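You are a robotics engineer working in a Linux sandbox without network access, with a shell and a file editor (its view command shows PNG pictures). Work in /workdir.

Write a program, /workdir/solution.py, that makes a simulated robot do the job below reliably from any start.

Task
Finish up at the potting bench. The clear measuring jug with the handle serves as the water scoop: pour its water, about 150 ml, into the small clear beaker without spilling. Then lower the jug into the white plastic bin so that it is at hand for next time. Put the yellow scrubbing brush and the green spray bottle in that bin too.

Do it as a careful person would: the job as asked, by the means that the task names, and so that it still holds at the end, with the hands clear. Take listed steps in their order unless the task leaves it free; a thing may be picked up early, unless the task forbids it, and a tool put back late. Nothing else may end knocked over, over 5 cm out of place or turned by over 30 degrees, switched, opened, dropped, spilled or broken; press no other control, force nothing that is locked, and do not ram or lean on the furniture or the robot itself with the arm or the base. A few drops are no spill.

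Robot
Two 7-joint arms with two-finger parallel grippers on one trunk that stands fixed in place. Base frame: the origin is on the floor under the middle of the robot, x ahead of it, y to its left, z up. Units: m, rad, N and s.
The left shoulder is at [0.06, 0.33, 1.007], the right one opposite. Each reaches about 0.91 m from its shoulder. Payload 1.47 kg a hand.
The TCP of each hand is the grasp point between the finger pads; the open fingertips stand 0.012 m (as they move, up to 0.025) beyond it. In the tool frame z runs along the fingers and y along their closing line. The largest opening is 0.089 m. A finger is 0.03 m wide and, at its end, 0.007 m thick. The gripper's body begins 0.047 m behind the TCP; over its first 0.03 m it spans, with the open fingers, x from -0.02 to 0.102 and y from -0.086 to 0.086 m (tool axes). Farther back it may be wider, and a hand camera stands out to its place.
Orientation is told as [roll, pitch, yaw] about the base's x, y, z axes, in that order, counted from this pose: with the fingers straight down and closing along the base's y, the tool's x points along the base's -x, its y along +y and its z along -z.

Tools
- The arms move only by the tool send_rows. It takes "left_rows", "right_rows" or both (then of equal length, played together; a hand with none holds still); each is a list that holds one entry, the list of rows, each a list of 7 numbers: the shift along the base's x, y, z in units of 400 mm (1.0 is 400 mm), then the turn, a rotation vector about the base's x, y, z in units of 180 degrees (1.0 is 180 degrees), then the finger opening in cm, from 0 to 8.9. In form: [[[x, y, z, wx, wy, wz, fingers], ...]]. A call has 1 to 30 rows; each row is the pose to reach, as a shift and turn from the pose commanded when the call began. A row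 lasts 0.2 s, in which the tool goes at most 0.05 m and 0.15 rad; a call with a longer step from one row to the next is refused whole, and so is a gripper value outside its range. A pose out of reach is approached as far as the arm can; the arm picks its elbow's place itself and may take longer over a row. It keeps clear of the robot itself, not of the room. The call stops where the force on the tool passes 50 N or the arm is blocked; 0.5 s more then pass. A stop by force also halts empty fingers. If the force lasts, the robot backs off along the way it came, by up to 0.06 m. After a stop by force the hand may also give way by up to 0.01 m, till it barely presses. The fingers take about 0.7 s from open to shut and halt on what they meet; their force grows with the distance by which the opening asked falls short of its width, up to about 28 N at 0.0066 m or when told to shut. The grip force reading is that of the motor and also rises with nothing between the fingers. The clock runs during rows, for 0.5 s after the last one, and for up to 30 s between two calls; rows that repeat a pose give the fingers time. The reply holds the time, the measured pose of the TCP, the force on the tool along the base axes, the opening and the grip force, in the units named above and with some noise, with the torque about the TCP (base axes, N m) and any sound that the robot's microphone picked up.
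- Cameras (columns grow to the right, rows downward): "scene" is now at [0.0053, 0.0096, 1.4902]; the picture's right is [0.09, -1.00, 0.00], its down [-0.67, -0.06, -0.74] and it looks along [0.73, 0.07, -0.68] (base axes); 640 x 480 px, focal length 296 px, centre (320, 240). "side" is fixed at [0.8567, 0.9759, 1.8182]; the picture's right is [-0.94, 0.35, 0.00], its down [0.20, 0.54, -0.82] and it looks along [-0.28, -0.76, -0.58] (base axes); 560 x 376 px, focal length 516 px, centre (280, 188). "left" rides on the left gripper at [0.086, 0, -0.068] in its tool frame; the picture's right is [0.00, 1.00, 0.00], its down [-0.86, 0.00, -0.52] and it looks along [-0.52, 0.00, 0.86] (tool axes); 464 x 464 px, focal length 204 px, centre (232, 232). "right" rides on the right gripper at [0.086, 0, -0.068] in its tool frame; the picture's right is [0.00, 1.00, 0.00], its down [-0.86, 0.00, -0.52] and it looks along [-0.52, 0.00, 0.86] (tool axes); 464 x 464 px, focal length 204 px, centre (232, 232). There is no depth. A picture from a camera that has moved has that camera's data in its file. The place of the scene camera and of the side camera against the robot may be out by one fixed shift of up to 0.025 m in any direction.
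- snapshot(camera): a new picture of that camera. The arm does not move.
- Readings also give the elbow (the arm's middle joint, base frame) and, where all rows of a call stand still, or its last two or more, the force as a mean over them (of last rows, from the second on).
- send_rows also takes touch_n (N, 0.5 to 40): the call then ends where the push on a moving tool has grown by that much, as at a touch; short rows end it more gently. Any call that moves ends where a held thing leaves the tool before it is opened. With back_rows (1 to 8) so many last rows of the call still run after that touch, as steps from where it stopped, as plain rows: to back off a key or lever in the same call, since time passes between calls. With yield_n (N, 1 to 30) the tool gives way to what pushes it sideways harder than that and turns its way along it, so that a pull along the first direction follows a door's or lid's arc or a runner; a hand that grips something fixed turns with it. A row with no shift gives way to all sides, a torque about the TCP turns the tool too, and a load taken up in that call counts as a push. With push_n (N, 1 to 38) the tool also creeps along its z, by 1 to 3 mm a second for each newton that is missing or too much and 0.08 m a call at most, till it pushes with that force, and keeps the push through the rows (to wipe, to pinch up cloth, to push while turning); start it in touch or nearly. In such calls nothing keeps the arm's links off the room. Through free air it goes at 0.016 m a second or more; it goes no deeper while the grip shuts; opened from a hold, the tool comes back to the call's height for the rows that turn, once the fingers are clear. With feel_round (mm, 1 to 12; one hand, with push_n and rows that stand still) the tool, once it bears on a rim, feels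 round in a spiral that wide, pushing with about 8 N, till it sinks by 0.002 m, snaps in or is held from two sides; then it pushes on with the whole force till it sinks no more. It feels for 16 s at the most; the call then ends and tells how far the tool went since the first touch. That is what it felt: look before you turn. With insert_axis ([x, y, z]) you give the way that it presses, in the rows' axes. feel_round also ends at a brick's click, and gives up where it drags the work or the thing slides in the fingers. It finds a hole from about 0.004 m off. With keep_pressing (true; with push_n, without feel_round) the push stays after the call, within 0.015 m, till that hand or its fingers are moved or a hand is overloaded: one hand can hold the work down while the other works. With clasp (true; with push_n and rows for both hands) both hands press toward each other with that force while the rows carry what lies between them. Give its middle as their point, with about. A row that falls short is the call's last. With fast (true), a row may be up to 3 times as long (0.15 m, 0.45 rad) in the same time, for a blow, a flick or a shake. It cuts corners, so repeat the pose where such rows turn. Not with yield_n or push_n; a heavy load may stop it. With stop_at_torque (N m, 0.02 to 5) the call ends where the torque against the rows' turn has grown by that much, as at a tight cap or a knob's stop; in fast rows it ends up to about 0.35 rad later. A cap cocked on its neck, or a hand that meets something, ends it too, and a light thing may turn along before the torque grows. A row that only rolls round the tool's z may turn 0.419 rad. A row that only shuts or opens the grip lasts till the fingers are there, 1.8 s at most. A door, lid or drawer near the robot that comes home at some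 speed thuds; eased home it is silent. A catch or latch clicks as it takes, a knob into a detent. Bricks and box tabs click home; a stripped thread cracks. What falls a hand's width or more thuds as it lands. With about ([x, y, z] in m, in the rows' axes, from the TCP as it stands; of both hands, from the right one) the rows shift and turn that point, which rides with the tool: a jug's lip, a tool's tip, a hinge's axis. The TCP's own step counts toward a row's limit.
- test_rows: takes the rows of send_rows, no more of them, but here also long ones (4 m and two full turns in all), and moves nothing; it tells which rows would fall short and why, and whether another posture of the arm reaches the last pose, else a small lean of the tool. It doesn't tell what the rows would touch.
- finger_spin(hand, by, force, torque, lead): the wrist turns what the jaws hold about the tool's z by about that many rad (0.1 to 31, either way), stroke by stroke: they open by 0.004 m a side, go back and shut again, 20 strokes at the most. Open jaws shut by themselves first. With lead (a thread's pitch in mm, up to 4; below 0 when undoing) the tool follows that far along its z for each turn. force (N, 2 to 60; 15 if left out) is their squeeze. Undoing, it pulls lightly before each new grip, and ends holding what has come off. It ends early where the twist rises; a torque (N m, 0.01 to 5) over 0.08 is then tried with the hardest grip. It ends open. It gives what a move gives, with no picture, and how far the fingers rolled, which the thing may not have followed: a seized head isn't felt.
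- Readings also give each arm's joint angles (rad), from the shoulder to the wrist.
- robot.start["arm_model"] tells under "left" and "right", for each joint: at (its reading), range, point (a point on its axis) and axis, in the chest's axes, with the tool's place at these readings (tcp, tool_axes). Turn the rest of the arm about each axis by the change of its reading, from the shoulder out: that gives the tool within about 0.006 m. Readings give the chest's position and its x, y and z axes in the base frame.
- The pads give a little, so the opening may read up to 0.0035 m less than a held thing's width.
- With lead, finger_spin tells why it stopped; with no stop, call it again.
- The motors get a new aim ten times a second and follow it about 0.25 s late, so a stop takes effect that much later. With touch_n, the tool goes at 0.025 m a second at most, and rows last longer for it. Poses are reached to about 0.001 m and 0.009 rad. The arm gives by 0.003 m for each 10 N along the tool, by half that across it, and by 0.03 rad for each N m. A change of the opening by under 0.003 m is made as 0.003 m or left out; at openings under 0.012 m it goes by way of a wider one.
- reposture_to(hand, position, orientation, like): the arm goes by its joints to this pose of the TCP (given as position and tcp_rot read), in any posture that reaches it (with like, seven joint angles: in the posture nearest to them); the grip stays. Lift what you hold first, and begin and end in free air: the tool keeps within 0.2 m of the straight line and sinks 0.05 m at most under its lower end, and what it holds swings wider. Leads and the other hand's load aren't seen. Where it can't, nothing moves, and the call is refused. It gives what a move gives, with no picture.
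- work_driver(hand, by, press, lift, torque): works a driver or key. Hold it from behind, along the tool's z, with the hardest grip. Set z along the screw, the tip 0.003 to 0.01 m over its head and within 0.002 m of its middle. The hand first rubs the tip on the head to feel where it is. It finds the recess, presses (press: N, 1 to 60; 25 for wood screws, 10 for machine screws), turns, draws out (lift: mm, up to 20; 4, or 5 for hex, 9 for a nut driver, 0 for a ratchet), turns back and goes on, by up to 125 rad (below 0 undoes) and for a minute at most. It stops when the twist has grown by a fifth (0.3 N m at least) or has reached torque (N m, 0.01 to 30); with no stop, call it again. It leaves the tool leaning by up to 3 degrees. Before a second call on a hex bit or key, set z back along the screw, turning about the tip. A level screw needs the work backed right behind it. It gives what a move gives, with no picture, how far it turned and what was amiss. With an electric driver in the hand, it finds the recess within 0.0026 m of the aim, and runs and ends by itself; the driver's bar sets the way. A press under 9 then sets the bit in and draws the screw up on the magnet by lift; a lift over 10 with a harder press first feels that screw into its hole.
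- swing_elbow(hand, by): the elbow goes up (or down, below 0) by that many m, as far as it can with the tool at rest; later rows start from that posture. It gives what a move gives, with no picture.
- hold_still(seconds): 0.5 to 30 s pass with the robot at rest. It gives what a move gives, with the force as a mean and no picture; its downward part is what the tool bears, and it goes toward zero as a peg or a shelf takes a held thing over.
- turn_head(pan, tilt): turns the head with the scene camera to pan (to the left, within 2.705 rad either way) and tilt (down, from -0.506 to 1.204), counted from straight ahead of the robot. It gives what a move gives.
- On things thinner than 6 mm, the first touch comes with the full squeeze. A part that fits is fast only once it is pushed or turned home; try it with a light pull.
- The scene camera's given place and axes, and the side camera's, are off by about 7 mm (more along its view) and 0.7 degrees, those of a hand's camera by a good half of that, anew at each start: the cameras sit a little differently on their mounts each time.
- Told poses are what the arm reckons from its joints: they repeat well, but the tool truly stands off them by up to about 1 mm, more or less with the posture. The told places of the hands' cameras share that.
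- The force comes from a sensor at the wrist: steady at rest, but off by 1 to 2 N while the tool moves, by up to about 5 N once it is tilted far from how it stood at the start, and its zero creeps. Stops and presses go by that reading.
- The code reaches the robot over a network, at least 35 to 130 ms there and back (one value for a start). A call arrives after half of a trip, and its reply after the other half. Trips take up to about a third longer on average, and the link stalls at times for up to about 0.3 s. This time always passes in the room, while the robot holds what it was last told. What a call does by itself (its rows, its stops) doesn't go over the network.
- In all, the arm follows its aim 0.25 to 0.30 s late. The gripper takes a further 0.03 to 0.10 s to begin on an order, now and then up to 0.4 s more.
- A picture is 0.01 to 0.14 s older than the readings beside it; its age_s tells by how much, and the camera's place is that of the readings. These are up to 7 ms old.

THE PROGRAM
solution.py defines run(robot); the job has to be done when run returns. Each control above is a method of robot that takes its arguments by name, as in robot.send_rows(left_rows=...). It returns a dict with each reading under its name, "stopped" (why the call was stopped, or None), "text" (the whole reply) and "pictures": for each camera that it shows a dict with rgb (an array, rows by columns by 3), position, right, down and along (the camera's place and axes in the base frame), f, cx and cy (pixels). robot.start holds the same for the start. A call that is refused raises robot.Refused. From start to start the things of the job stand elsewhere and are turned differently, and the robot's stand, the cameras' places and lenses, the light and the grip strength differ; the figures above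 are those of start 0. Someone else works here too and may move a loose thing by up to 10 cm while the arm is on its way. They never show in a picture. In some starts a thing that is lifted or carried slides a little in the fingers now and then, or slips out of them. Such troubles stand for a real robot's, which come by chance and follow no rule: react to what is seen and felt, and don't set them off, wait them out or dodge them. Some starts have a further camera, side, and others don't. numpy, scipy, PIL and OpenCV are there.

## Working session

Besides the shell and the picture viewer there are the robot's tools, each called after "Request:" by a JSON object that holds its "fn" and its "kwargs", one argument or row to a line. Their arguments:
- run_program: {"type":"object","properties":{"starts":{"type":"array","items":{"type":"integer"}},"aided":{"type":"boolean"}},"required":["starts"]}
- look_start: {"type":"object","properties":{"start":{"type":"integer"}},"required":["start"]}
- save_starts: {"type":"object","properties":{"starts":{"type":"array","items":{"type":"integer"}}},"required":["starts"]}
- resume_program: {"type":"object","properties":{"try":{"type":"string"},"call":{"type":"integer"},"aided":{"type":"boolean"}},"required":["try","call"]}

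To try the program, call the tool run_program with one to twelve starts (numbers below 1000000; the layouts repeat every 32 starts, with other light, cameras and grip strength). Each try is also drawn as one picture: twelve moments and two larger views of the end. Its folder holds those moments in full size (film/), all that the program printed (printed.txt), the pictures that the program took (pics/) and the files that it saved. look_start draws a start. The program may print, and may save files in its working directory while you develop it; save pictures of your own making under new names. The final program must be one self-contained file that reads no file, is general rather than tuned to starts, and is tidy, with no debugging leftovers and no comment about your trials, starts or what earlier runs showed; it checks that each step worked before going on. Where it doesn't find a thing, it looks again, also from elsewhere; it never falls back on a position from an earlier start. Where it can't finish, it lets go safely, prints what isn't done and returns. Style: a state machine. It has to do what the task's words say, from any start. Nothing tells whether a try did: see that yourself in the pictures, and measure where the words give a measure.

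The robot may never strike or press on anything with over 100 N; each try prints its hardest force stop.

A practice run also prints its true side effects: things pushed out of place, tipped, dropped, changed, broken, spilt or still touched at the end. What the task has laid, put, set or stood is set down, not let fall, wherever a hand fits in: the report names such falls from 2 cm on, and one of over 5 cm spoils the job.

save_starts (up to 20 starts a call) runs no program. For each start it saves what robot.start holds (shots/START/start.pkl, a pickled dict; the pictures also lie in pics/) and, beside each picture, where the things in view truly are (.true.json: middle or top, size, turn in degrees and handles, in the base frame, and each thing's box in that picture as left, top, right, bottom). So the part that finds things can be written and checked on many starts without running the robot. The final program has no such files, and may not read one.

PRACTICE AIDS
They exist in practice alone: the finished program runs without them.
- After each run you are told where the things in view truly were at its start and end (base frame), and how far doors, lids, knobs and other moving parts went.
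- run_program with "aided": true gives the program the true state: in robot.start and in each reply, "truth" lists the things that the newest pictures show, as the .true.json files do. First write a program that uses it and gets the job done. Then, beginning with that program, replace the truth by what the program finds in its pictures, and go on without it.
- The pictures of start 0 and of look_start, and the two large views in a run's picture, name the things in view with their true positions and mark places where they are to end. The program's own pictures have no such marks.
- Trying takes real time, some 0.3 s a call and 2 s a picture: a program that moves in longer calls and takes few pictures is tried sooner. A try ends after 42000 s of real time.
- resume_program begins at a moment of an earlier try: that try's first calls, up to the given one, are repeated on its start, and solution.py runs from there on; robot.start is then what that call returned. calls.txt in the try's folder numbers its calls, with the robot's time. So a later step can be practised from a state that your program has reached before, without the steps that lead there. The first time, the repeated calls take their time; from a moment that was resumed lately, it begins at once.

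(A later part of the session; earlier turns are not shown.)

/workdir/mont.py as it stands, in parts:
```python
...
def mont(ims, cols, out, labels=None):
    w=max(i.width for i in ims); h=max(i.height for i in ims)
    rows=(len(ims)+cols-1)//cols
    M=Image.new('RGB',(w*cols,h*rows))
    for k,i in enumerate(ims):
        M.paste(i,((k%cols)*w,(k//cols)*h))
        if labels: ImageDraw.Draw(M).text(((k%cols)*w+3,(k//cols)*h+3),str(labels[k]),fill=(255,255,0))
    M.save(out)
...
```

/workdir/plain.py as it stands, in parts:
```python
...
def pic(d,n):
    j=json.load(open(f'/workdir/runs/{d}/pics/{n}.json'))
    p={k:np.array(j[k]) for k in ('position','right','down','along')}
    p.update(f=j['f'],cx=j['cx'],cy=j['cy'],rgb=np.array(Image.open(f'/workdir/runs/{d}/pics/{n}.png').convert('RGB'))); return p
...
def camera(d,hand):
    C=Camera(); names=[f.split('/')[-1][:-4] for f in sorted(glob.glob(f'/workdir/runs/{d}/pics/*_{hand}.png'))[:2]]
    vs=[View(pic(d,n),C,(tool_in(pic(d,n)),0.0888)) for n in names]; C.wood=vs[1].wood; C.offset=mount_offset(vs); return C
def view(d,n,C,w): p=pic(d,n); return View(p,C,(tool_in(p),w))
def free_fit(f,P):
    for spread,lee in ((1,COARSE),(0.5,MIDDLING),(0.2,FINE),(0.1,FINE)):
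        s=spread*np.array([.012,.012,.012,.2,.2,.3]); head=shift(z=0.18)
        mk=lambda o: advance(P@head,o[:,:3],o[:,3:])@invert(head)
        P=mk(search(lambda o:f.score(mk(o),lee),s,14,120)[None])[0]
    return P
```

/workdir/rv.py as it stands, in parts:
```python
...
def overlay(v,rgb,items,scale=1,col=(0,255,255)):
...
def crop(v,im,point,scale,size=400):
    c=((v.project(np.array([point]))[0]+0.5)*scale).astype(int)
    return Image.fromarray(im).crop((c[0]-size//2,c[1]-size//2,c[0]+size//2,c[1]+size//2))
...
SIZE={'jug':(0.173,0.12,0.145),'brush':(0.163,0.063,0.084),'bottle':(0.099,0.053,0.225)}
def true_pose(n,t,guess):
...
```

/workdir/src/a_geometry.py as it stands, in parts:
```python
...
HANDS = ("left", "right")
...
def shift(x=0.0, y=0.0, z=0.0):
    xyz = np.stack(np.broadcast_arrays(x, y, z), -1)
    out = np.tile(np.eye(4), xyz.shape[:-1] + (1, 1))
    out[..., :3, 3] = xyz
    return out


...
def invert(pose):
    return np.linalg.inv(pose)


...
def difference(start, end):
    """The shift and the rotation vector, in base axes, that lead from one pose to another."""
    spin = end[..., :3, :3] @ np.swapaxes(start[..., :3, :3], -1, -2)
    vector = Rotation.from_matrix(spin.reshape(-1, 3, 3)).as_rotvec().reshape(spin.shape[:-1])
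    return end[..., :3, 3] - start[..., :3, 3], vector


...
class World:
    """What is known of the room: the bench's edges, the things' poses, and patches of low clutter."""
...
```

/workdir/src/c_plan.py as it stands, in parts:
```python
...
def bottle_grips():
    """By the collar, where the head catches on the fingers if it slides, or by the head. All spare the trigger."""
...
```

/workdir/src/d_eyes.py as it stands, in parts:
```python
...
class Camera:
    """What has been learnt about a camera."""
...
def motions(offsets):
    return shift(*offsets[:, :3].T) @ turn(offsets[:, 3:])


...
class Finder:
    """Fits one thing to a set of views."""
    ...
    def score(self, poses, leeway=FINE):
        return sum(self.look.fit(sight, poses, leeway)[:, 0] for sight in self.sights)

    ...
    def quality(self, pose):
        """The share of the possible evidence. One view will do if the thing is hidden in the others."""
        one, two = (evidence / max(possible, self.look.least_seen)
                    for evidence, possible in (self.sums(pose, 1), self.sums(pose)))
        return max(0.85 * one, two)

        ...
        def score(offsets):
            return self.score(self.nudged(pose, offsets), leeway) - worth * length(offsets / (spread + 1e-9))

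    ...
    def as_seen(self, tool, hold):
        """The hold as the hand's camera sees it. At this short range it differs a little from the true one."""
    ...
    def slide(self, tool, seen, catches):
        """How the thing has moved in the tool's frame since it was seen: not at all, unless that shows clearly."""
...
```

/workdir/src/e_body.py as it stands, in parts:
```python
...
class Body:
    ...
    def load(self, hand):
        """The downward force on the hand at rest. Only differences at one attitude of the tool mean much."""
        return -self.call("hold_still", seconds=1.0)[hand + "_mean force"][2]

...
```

View /workdir/v/a.png

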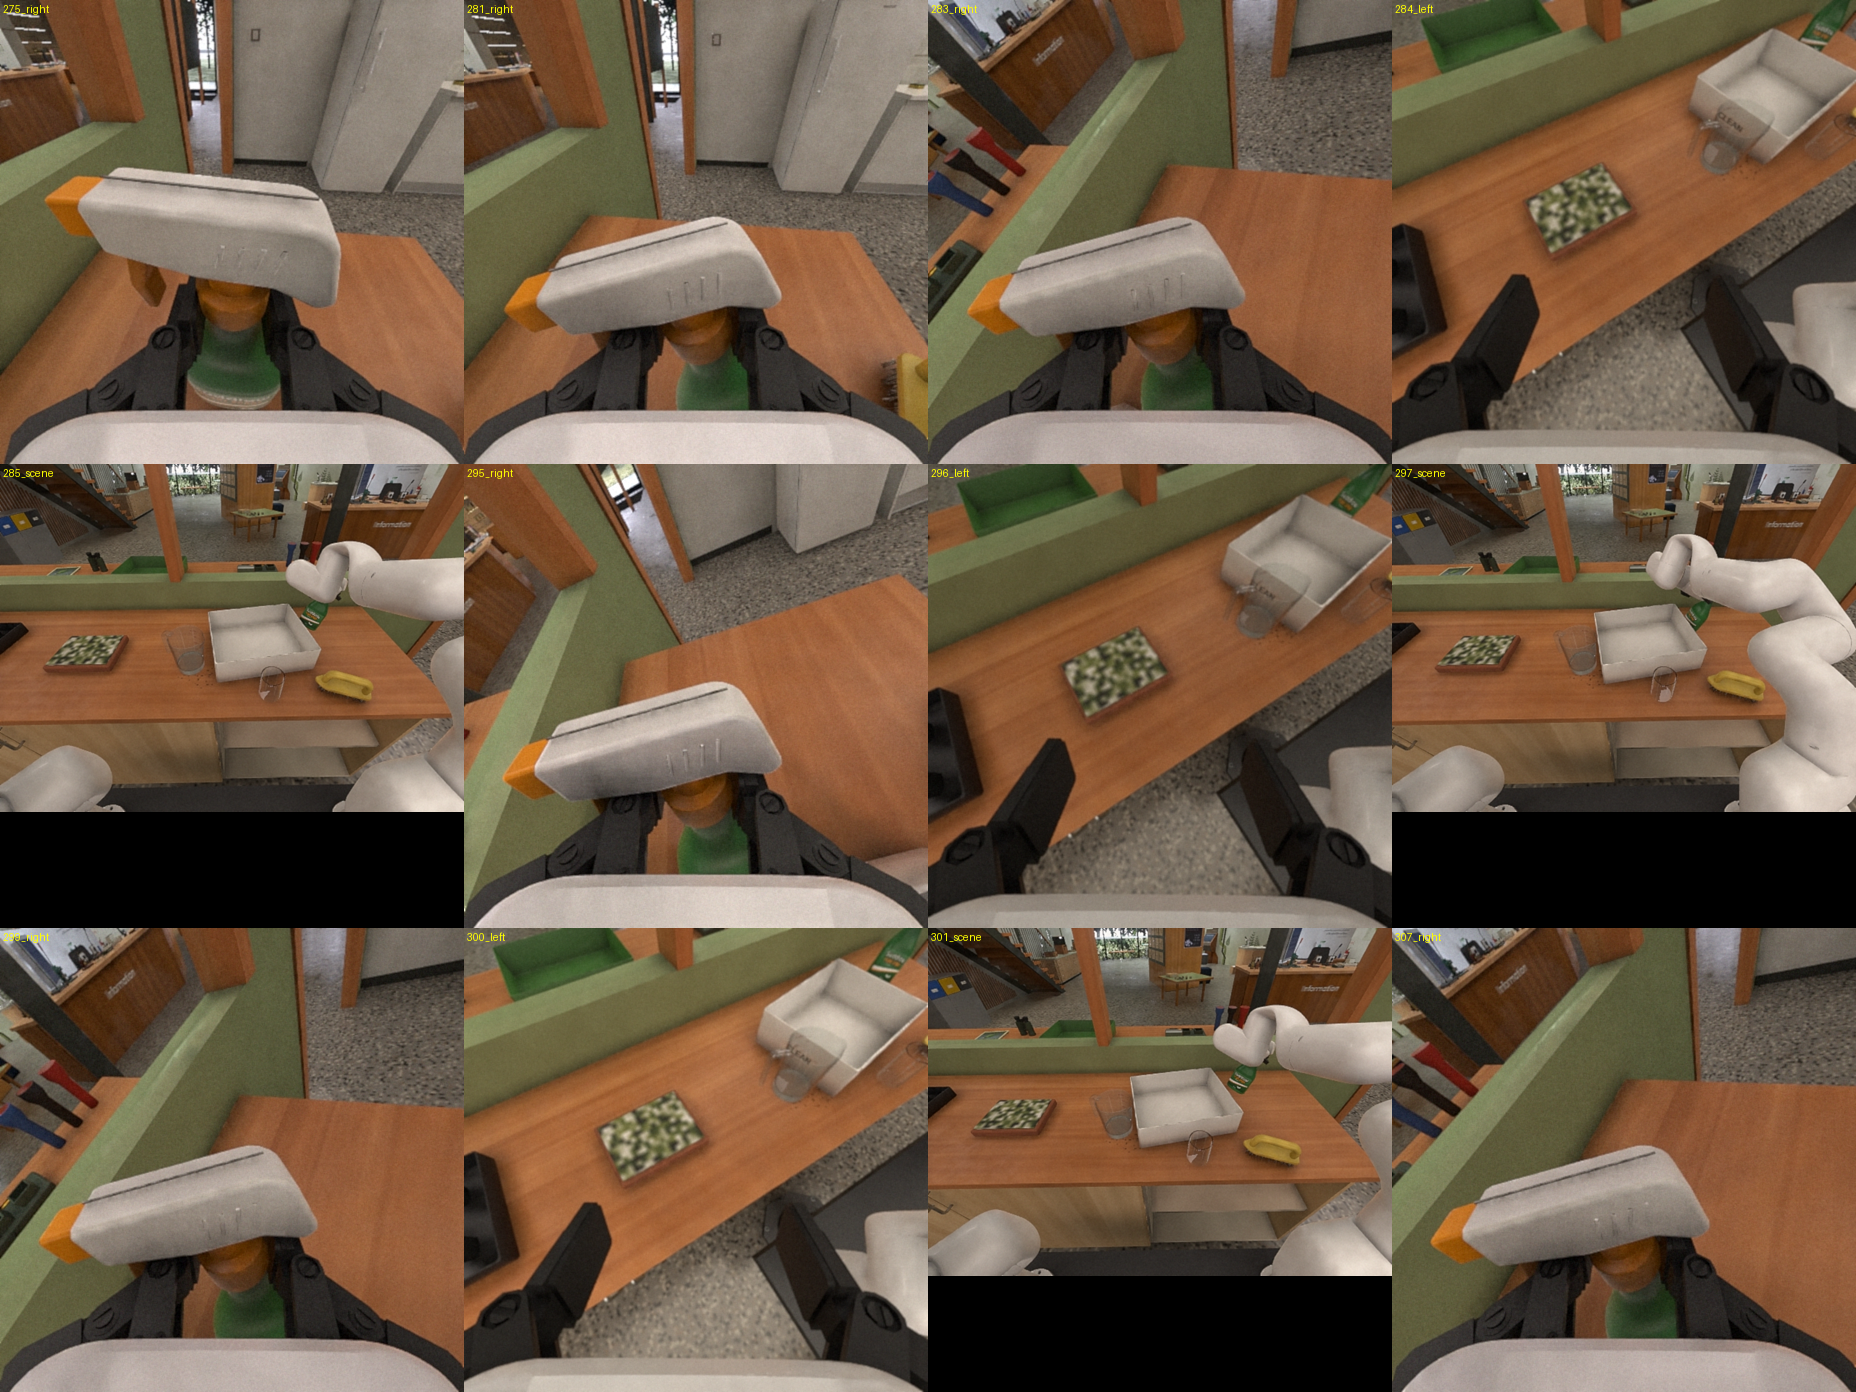

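```bash
cd /workdir && export OMP_NUM_THREADS=1 && cat > w10.py <<'EOF'
from plain import *
import re
# the rig's trials: the pictures at the grip, after the lift and after the slide
def cases(d):
    names=sorted(f.split('/')[-1][:-4] for f in glob.glob(f'/workdir/runs/{d}/pics/*.png'))
    calls=[l.split() for l in open(f'/workdir/runs/{d}/calls.txt')]
    snaps=[float(c[1]) for c in calls if c[3]=='snapshot']; names=[n for n in names if not n.startswith('000')]
    assert len(snaps)==len(names)
    text=open(f'/workdir/runs/{d}/printed.txt').read()
    for m in re.finditer(r"trial \d+ around (\d+) (\w+) inject True.*\n(?:.*\n)*?   slid t=(\d+) w=(\d+) \((\[.*?\]), 'yaw', (\S+), 'tilt', (\d+), 'foot', (\[.*?\])\).*\n   est (.*)",text):
        k=min(range(len(snaps)),key=lambda k:abs(snaps[k]-float(m[3])-0.1)+ (0 if k+1<len(snaps) and snaps[k+1]-snaps[k]<0.25 and names[k+1][4:]==names[k][4:] else 9))
        first=k-1
        while snaps[first]-snaps[first-1]<6.5 and first>k-3 and not 7<snaps[first]-snaps[first-1]: first-=1
        yield dict(d=d,around=int(m[1]),hand=m[2],w=int(m[4])/1000,names=names[k-3:k+2],times=snaps[k-3:k+2],truth=dict(centre=eval(m[5]),yaw=float(m[6]),tilt=int(m[7]),foot_top_z=eval(m[8]),size=SIZE['bottle']),est=m[9])
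if __name__=='__main__':
    for d in ('037_start1','037_start10','037_start9','037_start3'):
        for c in cases(d): print(d,c['around'],c['hand'],c['names'],c['times'])
EOF
timeout 200 python3 w10.py
```

```text
037_start1 85 left ['024_left', '028_left', '031_left', '037_left', '038_left'] [37.6, 41.0, 46.3, 52.9, 52.9]
037_start1 45 right ['079_right', '085_right', '088_right', '094_right', '095_right'] [108.4, 116.4, 119.7, 126.2, 126.2]
037_start1 65 right ['137_right', '143_right', '146_right', '152_right', '153_right'] [182.7, 190.6, 193.8, 200.4, 200.5]
037_start1 45 right ['190_right', '193_right', '195_right', '201_right', '202_right'] [250.0, 253.3, 258.2, 264.7, 264.8]
037_start10 45 left ['019_left', '025_left', '029_left', '035_left', '036_left'] [30.9, 38.7, 42.0, 48.1, 48.1]
037_start10 45 left ['065_left', '071_left', '075_left', '081_left', '082_left'] [81.2, 88.9, 92.1, 98.6, 98.7]
037_start10 65 left ['122_left', '125_left', '128_left', '133_left', '134_left'] [148.3, 151.6, 154.6, 161.2, 161.3]
037_start10 45 right ['187_right', '192_right', '196_right', '201_right', '202_right'] [249.8, 257.6, 260.9, 267.4, 267.5]
037_start10 100 left ['248_left', '254_left', '257_left', '262_left', '263_left'] [335.5, 343.9, 348.0, 354.5, 354.6]
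037_start10 45 right ['296_right', '301_right', '304_right', '309_right', '310_right'] [404.4, 412.2, 415.5, 421.2, 421.3]
037_start10 45 right ['346_right', '349_right', '352_right', '357_right', '358_right'] [469.4, 472.6, 477.1, 482.8, 482.9]
037_start10 65 left ['390_left', '396_left', '399_left', '404_left', '405_left'] [535.9, 543.7, 546.9, 553.4, 553.5]
037_start9 85 left ['024_left', '028_left', '031_left', '037_left', '038_left'] [40.9, 44.1, 47.6, 53.2, 53.2]
037_start9 45 left ['076_left', '082_left', '086_left', '091_left', '092_left'] [100.9, 108.6, 111.9, 117.5, 117.6]
037_start3 45 right ['025_right', '029_right', '032_right', '038_right', '039_right'] [41.2, 44.5, 48.8, 54.7, 54.8]
037_start3 45 right ['075_right', '081_right', '085_right', '091_right', '092_right'] [101.1, 109.5, 112.8, 118.5, 118.6]
037_start3 65 right ['148_right', '151_right', '153_right', '159_right', '160_right'] [203.1, 206.5, 210.3, 216.0, 216.1]
037_start3 45 right ['194_right', '200_right', '203_right', '208_right', '209_right'] [271.7, 279.7, 283.0, 289.5, 289.6]
037_start3 85 right ['266_right', '272_right', '275_right', '280_right', '281_right'] [379.7, 388.9, 392.2, 398.8, 398.9]
037_start3 45 right ['371_right', '376_right', '379_right', '385_right', '386_right'] [544.6, 552.7, 556.0, 562.5, 562.6]
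037_start3 45 right ['417_right', '420_right', '422_right', '427_right', '428_right'] [606.9, 610.2, 614.5, 621.0, 621.1]
037_start3 65 left ['460_left', '465_left', '468_left', '473_left', '474_left'] [673.4, 681.4, 684.8, 691.5, 691.6]
```

```bash
cd /workdir && export OMP_NUM_THREADS=1 && cat > w11.py <<'EOF'
from w10 import *
FRONT=pickle.load(open('/workdir/v/front.pkl','rb'))
out=[]
for d in ('037_start1','037_start10','037_start9','037_start3'):
    C={h:camera(d,h) for h in HANDS}; W=World(FRONT[int(d.split('start')[1])%32],-0.62,{},[])
    for c in cases(d):
        h=c['hand']; v0=view(d,c['names'][2],C[h],0.032); v1=view(d,c['names'][4],C[h],c['w'])
        f=Finder('bottle',[v0],W); T0=v0.hand[0]
        g=max([g for g in bottle_grips() if g.catches],key=lambda g:f.score((T0@invert(g.tool))[None])[0])
        c.update(grip=g.tool,seen=f.as_seen(T0,g.tool),C=C[h],W=(W.front,W.right_end)); c['C']=vars(C[h]); out.append(c)
pickle.dump(out,open('v/caught.pkl','wb'))
EOF
timeout 500 python3 w11.py; cat > w12.py <<'EOF'
from plain import *
cs=pickle.load(open('v/caught.pkl','rb')); ims=[];labs=[]
for k,c in enumerate(cs):
    W=World(*c['W'],{},[]); v=view(c['d'],c['names'][4],Camera(**c['C']),c['w']); T=v.hand[0]; f=Finder('bottle',[v],W)
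    t0=time.time(); S=f.slide(T,c['seen'],True); dt=time.time()-t0
    E=T@S@invert(c['grip']); Es=T@S@invert(c['seen'])
    P,res=true_pose('bottle',c['truth'],E)
    for a in (0.3,-0.3):
        P2,r2=true_pose('bottle',c['truth'],T@motions(np.array([[0,0,0,0,0,a]]))[0]@invert(T)@E)
        off=lambda P: abs((invert(T)@P@shift(z=0.165))[1,3])
        if r2+off(P2)/0.002<res+off(P)/0.002: P,res=P2,r2
    St=invert(T)@P@c['grip']; m,s=difference(np.eye(4),St); me,se=difference(np.eye(4),S)
    c['true']=P
    F=free_fit(f,P)
    print(k,c['d'][4:],c['around'],c['hand'][0],'true',np.round(1000*m),np.round(np.degrees(s)),'est',np.round(1000*me),np.round(np.degrees(se)),'tilt err',round(np.degrees(np.arccos(E[:3,2]@P[:3,2]))),'free',round(np.degrees(np.arccos(F[:3,2]@P[:3,2]))),'score est/free',round(f.score(Es[None])[0]),round(f.score(F[None])[0]),'q',round(f.quality(Es),2),round(f.quality(F),2),f'res {res:.1f} {dt:.1f}s')
    ims.append(Image.fromarray(overlay(v,overlay(v,pic(c['d'],c['names'][4])['rgb'],[('bottle',P)]),[('bottle',Es)],col=(255,0,255))).crop((20,130,444,440))); labs.append(k)
pickle.dump(cs,open('v/caught.pkl','wb'))
mont(ims,5,'v/a.png',labs)
EOF
timeout 550 python3 w12.py
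```

```text
0 start1 85 l true [-17.   2.  22.] [-136.   10.   73.] est [0. 0. 0.] [0. 0. 0.] tilt err 11 free 15 score est/free 2000 10769 q 0.08 0.9 res 8.5 0.6s
1 start1 45 r true [-18.  -3.  -4.] [ -4. -11.  15.] est [-18.  -1.   8.] [ -1. -10.  20.] tilt err 6 free 7 score est/free 5343 6453 q 0.68 0.8 res 0.7 0.5s
2 start1 65 r true [-27.   7.  -8.] [37. -4.  1.] est [-0.  1. -8.] [-1. -9.  6.] tilt err 9 free 8 score est/free 16719 16964 q 0.76 0.75 res 2.2 0.7s
3 start1 45 r true [-24.   4.  -0.] [ 47. -15.   1.] est [-20.  -0.   2.] [  2. -24.  -2.] tilt err 14 free 2 score est/free 7889 12470 q 0.52 0.81 res 2.5 0.6s
4 start10 45 l true [-17.   3.  -5.] [  3. -13. -13.] est [-11.   1.  -3.] [ -0. -16. -14.] tilt err 4 free 9 score est/free 7812 9030 q 0.78 0.47 res 0.2 0.5s
5 start10 45 l true [-17.   2.  -3.] [ -1.  -1. -12.] est [-17.   1.   6.] [-1. -3. -9.] tilt err 3 free 2 score est/free 7634 7792 q 0.88 0.9 res 0.7 0.5s
6 start10 65 l true [-26.   1. -23.] [  1.   6. -22.] est [-1.  1. -7.] [ 0.  3. -4.] tilt err 18 free 17 score est/free 9200 12853 q 0.5 0.56 res 0.2 0.6s
7 start10 45 r true [-20.  10.   2.] [101. -19. -44.] est [-1. -0. -3.] [ 3.  9. -4.] tilt err 21 free 12 score est/free 10272 15604 q 0.49 0.84 res 5.4 0.7s
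8 start10 100 l true [-23.   5.   3.] [ -1.  -8. -12.] est [-1.  1. -6.] [ -1.  -6. -12.] tilt err 2 free 8 score est/free 15433 18667 q 0.65 0.62 res 0.1 0.6s
9 start10 45 r true [-18.  -3.  -5.] [ -1. -15.  13.] est [-17.  -0.  -0.] [ -1. -18.  16.] tilt err 4 free 11 score est/free 8634 17249 q 0.89 0.71 res 0.7 0.6s
10 start10 45 r true [-25.  -0. -20.] [-8.  3. 24.] est [ 1.  1. -3.] [-4. 38. 17.] tilt err 34 free 14 score est/free 10636 18997 q 0.61 0.86 res 1.8 0.7s
11 start10 65 l true [-16.   2.  -4.] [ -3.  -9. -13.] est [-20.   1.   5.] [ -1.  -7. -11.] tilt err 3 free 21 score est/free 8132 13742 q 0.75 0.78 res 0.2 0.5s
12 start9 85 l true [-23.  -6.   0.] [ -2. -14.  15.] est [-23.  -1.   6.] [ -2. -15.  16.] tilt err 1 free 16 score est/free 10598 12143 q 0.88 0.69 res 0.7 0.5s
13 start9 45 l true [-24.   0.  -5.] [23. -9.  5.] est [-4.  0. -6.] [ 2. -8.  2.] tilt err 9 free 17 score est/free 10363 12119 q 0.56 0.78 res 1.1 0.6s
14 start3 45 r true [-16.  -1.  -6.] [ -5. -15.  12.] est [-17.  -0.   2.] [ -2. -18.  11.] tilt err 3 free 6 score est/free 6116 6712 q 0.7 0.85 res 0.2 0.5s
15 start3 45 r true [-31. -14. -24.] [-5. 19.  3.] est [  2.  -2. -16.] [  2.   8. -10.] tilt err 15 free 43 score est/free 10431 17759 q 0.49 0.9 res 0.5 0.6s
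16 start3 65 r true [-22.   5.   0.] [ -0. -21. -15.] est [-21.   1.   9.] [  0. -24. -13.] tilt err 3 free 2 score est/free 8749 8940 q 0.81 0.82 res 0.7 0.5s
17 start3 45 r true [-17.  -4.  -3.] [-10.  -5.  18.] est [-14.  -1.   2.] [ -3. -11.  25.] tilt err 11 free 11 score est/free 5333 18962 q 0.69 0.9 res 0.7 0.5s
18 start3 85 r true [-26.  12. -24.] [ 15.  11. -14.] est [-19.   1.   9.] [  3.  19. -11.] tilt err 7 free 11 score est/free 6065 6891 q 0.8 0.87 res 0.7 0.4s
19 start3 45 r true [-18.  -3.  -4.] [ -8. -15.  15.] est [-1. -0. -7.] [  1. -13.  13.] tilt err 2 free 8 score est/free 9125 10638 q 0.78 0.77 res 0.5 0.5s
20 start3 45 r true [-18.  -3.  -8.] [ -5. -19.  13.] est [-8. -1. -5.] [  0. -19.  16.] tilt err 3 free 11 score est/free 7915 8717 q 0.81 0.69 res 0.2 0.5s
21 start3 65 l true [-30.  -4.  -5.] [-33.  12.  -3.] est [-1.  0.  3.] [  1.  17. -22.] tilt err 11 free 30 score est/free 13590 15112 q 0.88 0.82 res 1.8 0.5s
```

View /workdir/v/a.png

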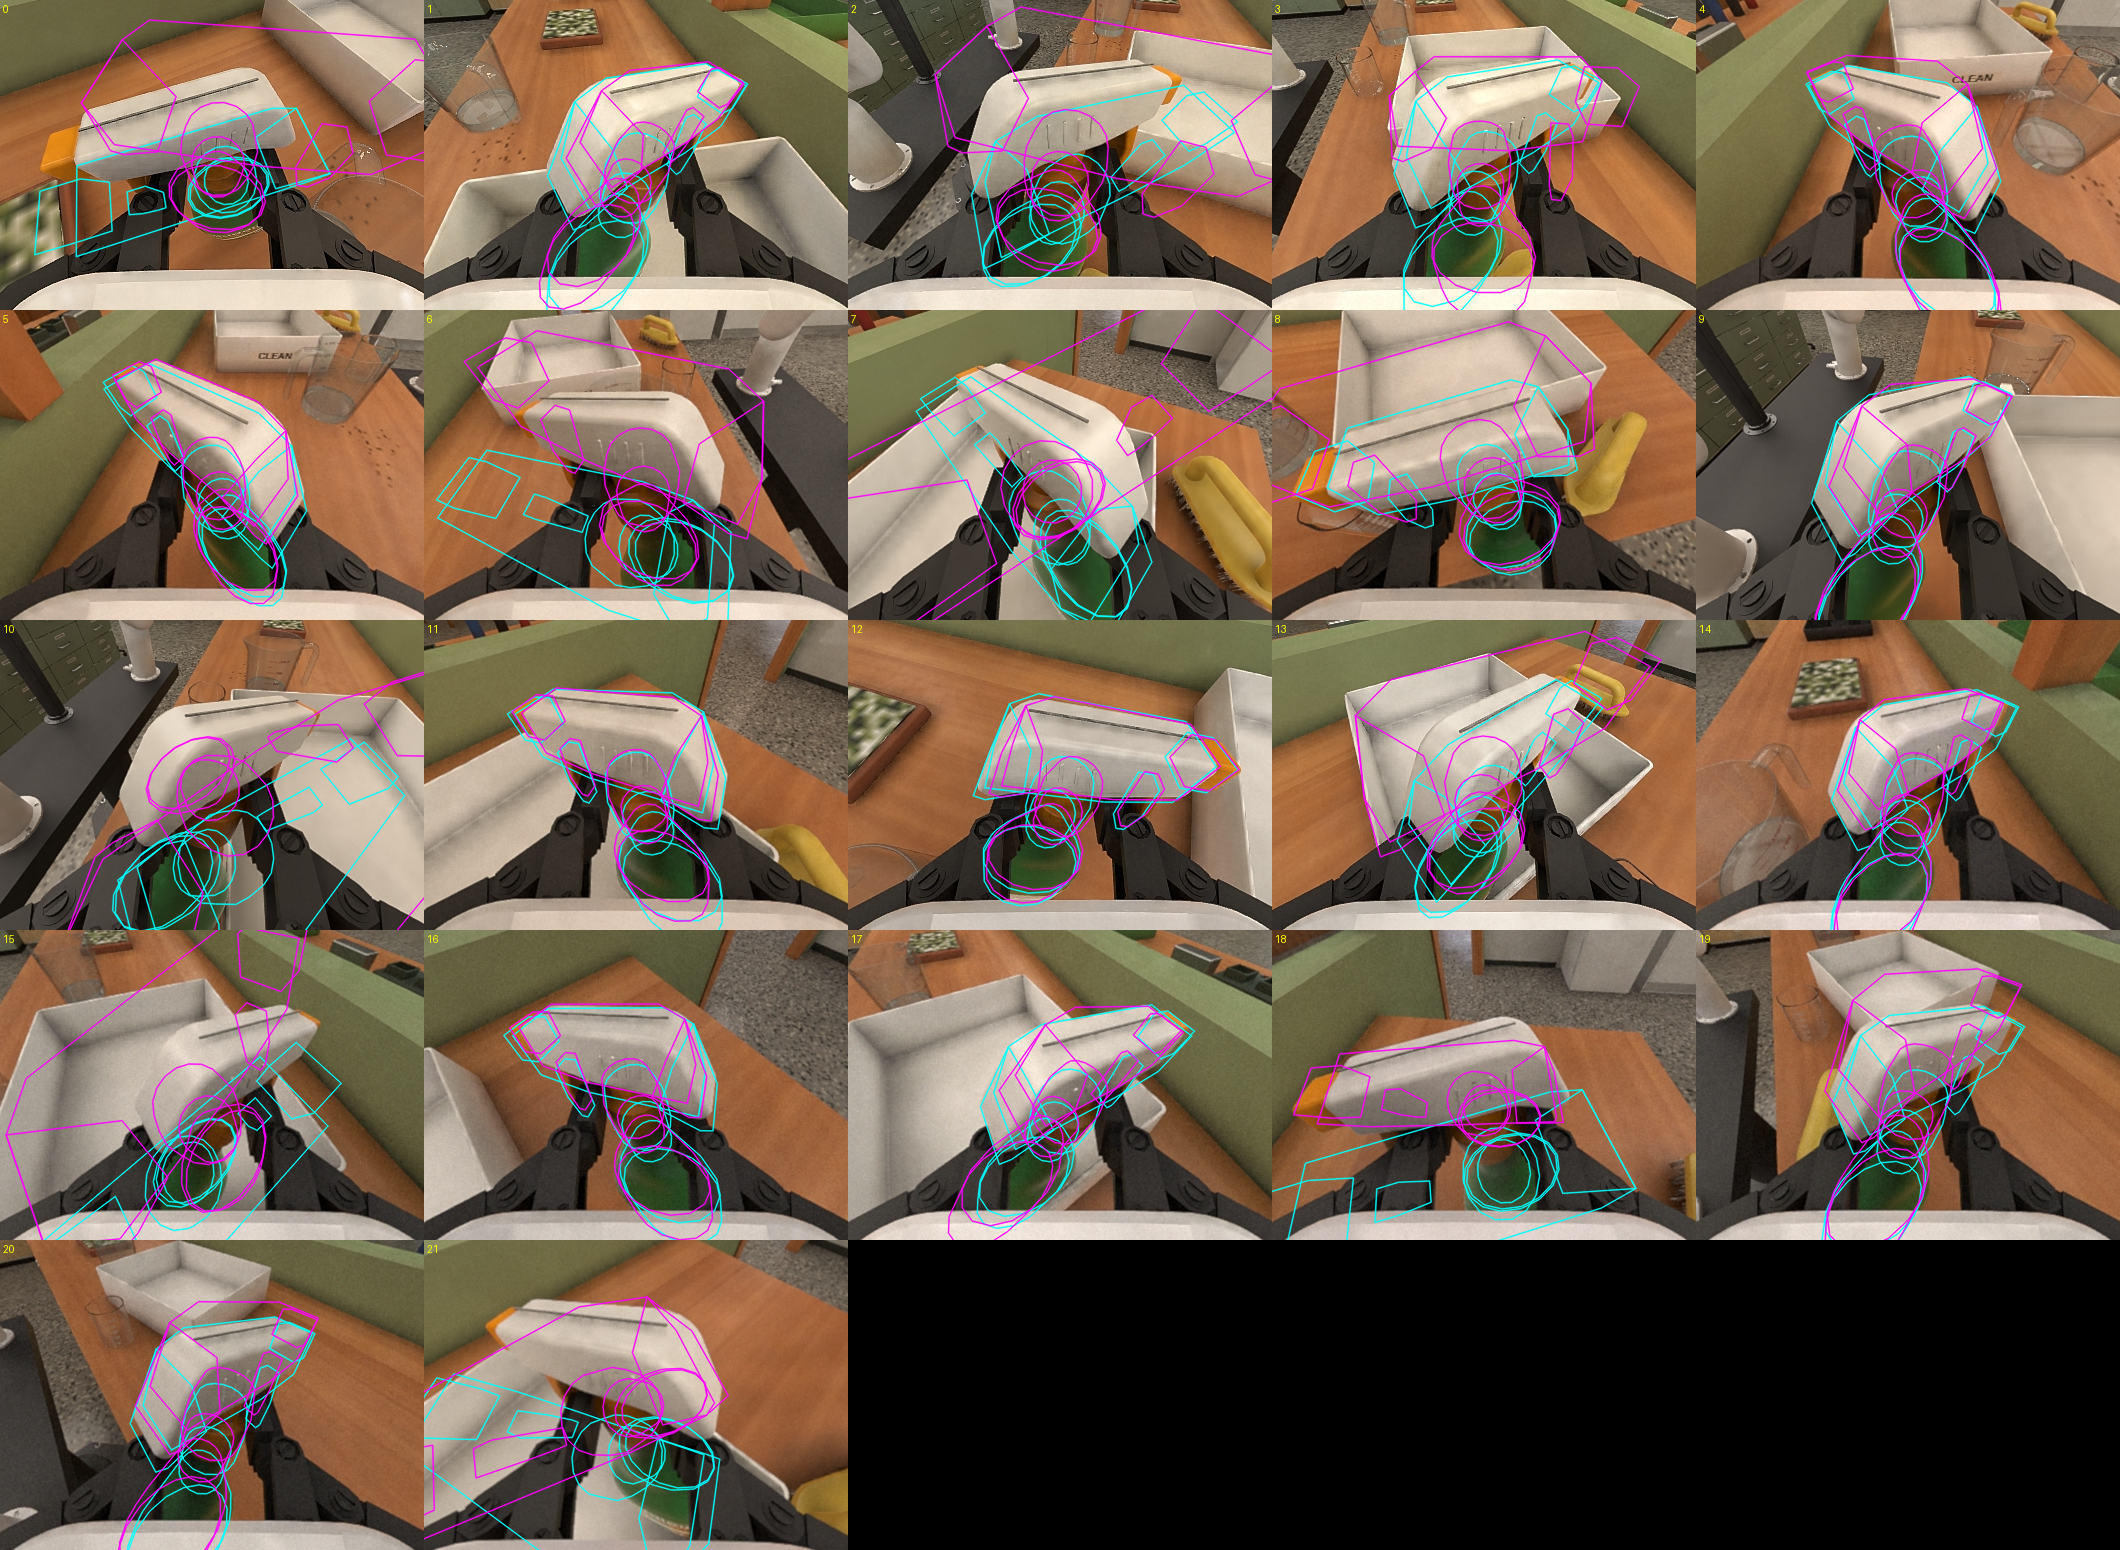

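```bash
cd /workdir && cat src/z_record.py; echo -----; cat mk_hold.py; echo -----; cat ev_hold.py; echo -----; cat mk_bottle.py; ls -la hold_cases.pkl v/*.pkl; ls runs/*/log.pkl | wc -l; df -h . | tail -1
```

```text
_run = run
def run(robot):
    import pickle, inspect, time
    log=[]; calls=[]; fits=[]
    def state():
        e=job.errand
        return dict(errand=e and dict(name=e.name,hand=e.hand,hold=e.hold,grip=e.grip.tool,seen=e.seen,goal=e.goal,pour=e.pour and dict(vars(e.pour))),world=job.world and dict(vars(job.world)))
    class Spy:
        start=robot.start; Refused=robot.Refused
        def __getattr__(s,n):
            f=getattr(robot,n)
            def g(**k):
                tags=[fr.function for fr in inspect.stack(0)[1:10]]; t0=time.time()
                try: r=f(**k)
                except robot.Refused as why:
                    print('refused',len(calls),n,str(why)[:90]); raise
                calls.append(dict(name=n,args=k,tags=tags,reply={a:b for a,b in r.items() if a not in('pictures',)},wall=(t0,time.time()),**state()))
                if n=='snapshot':
                    pics={c:{**p,'rgb':cv2.imencode('.png',p['rgb'])[1]} for c,p in r['pictures'].items()}
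                    log.append(dict(call=len(calls),tags=tags,camera=k['camera'],pictures=pics,truth=r.get('truth'),readings={a:b for a,b in job.body.readings.items() if a not in('pictures','truth','text','arm_model')},
                        cams=job.world and {c:dict(vars(v)) for c,v in job.eyes.cameras.items()},**state()))
                return r
            return g
    shows,slide=Finder.shows,Finder.slide
    def shows2(s,pose,*a):
        if inspect.stack(0)[1].function!='slide': fits.append(dict(call=len(calls),kind=inspect.stack(0)[1].function,name=s.name,pose=pose,q=s.quality(pose),views=len(s.sights)))
        return shows(s,pose,*a)
    def slide2(s,tool,seen,catches):
        D=slide(s,tool,seen,catches)
        fits.append(dict(call=len(calls),kind='hold',name=s.name,pose=tool@D@invert(job.errand.hold),slide=D,q=s.quality(tool@D@invert(seen)),views=len(s.sights))); return D
    Finder.shows,Finder.slide=shows2,slide2
    job=Job(Spy())
    try: job.run()
    finally:
        pickle.dump((robot.start,log),open('log.pkl','wb')); pickle.dump(calls,open('calls.pkl','wb')); pickle.dump(fits,open('fits.pkl','wb'))
-----
"""Collects the in-hand pictures of recorded runs into one small file per thing."""
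from rv import *
import os
cal=pickle.load(open('v/cal.pkl','rb'))
for d in sorted(glob.glob('runs/011_*'))+sorted(glob.glob('runs/01[4-9]_*'))+sorted(glob.glob('runs/0[2-9]?_*')):
    if os.path.exists(f'v/holds/{d[5:]}.pkl') or not os.path.exists(d+'/log.pkl'): continue
    st,log=pickle.load(open(d+'/log.pkl','rb'))
    if not any(e['truth'] for e in log): continue
    if d in cal: C,w0=cal[d]
    else:
        R=Run(d[5:]); C={c:dict(vars(v)) for c,v in R.C.items()}; w0=None
    seqs=[]; last=None
    for i,e in enumerate(log):
        E=e['errand']
        if not E or E['hold'] is None: last=None; continue
        if e['camera']!=E['hand']: continue
        t=[t for t in e['truth'] if t['name']==TN[E['name']]]
        if not t: continue
        tool=tool_of(e['readings'],E['hand']); P,r=true_pose(E['name'],t[0],tool@invert(E['grip'] if last is None else last)); H=invert(P)@tool
        if r>3 and has_moved(H,E['grip'],0.04,0.4): continue
        if last is None: seqs.append(dict(name=E['name'],grip=E['grip'],checks=[]))
        last=H
        grp=[f for f in log[max(i-2,0):i+3] if abs(f['call']-e['call'])<=2 and f['camera']!=e['camera'] and f['readings']['time_s']==e['readings']['time_s']]
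        w={**(w0 or e['world']),'things':e['world']['things']}
        seqs[-1]['checks'].append(dict(call=e['call'],tool=tool,true=H,world=w,pics=[{k:f[k] for k in('camera','pictures','readings')} for f in [e]+grp]))
    pickle.dump((C,seqs),open(f'v/holds/{d[5:]}.pkl','wb')); print(d,[(s['name'],len(s['checks'])) for s in seqs])
-----
"""ev_hold.py NAME [exec-string]: replays check_hold over all recorded holds of that thing."""
from rv import *
name=sys.argv[1]
if len(sys.argv)>2: exec(sys.argv[2])
cases=[c for c in pickle.load(open('hold_cases.pkl','rb')) if c['name']==name]
worst=[]; t0=time.time()
for c in cases:
    pic={**c['pic'],'rgb':cv2.imdecode(c['pic']['rgb'],1)}; v=View(pic,Camera(**c['cam']),(c['tool'],c['width'])); f=Finder(name,[v],World(**c['world'])); tool=c['tool']
    D=np.eye(4)
    if c['seen'] is None: hold=c['grip']; seen=f.as_seen(tool,hold)
    else:
        D=f.slide(tool,seen,name=='bottle' and 0.1<c['grip'][2,3]<0.18); hold,seen=np.array([hold,seen])@invert(D)
    P=tool@invert(hold); a=errs(name,P,c['truth'][0]); e=np.abs(a[:-1]).max(); worst.append((e,abs(a[-1])))
    mv,sp=difference(np.eye(4),D)
    if e>7 or abs(a[-1])>4 or length(mv)>0: print(c['run'],c['call'],[t for t in c['tags'] if t in('take','bring','draw_in','recover','pour','tip_back')],'err',a,'true tilt',c['truth'][0].get('tilt',0),'D',np.round(1000*mv),np.round(np.degrees(sp)),'q',round(f.quality(tool@invert(seen)),2))
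w=np.array(worst); print(len(w),'median',np.median(w,0),'>7mm',(w[:,0]>7).sum(),'>4deg',(w[:,1]>4).sum(),round(time.time()-t0))
-----
"""Collects every hand view of a held bottle/brush from the recorded runs into hold_cases.pkl."""
from rv import *
import os
cases=[]
for d in sorted(glob.glob('runs/01[5-7]_*')):
    d=d[5:]
    if not os.path.exists(f'runs/{d}/fits.pkl'): continue
    R=Run(d); n=0; first=None
    for e in R.log:
        er=e['errand']
        if not er or er['hold'] is None or e['camera']!=er['hand']: continue
        if 'check_hold' not in e['tags']: continue
        t=[t for t in e['truth'] or [] if t['name']==TN[er['name']]]
        if not t: continue
        if d=='017_start7' and e['call']>230: continue
        cases.append(dict(run=d,call=e['call'],name=er['name'],hand=er['hand'],grip=er['grip'],hold=er['hold'],seen=er['seen'],truth=t,tags=e['tags'],world=e['world'],cam=e['cams'][er['hand']],
             tool=tool_of(e['readings'],er['hand']),width=e['readings'][er['hand']+'_width'],pic={**e['pic'],'rgb':cv2.imencode('.png',e['pic']['rgb'])[1]}))
    del R
pickle.dump(cases,open('hold_cases.pkl','wb')); print(len(cases),{n:sum(c['name']==n for c in cases) for n in STOW_ORDER})
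-rw-r--r-- 1 agent agent 177962951 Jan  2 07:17 hold_cases.pkl
-rw-r--r-- 1 agent agent     17927 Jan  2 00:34 v/cal.pkl
-rw-r--r-- 1 agent agent     18802 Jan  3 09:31 v/caught.pkl
-rw-r--r-- 1 agent agent       368 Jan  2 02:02 v/front.pkl
106
/dev/vda        252G  7.7G   74G  10% /
```

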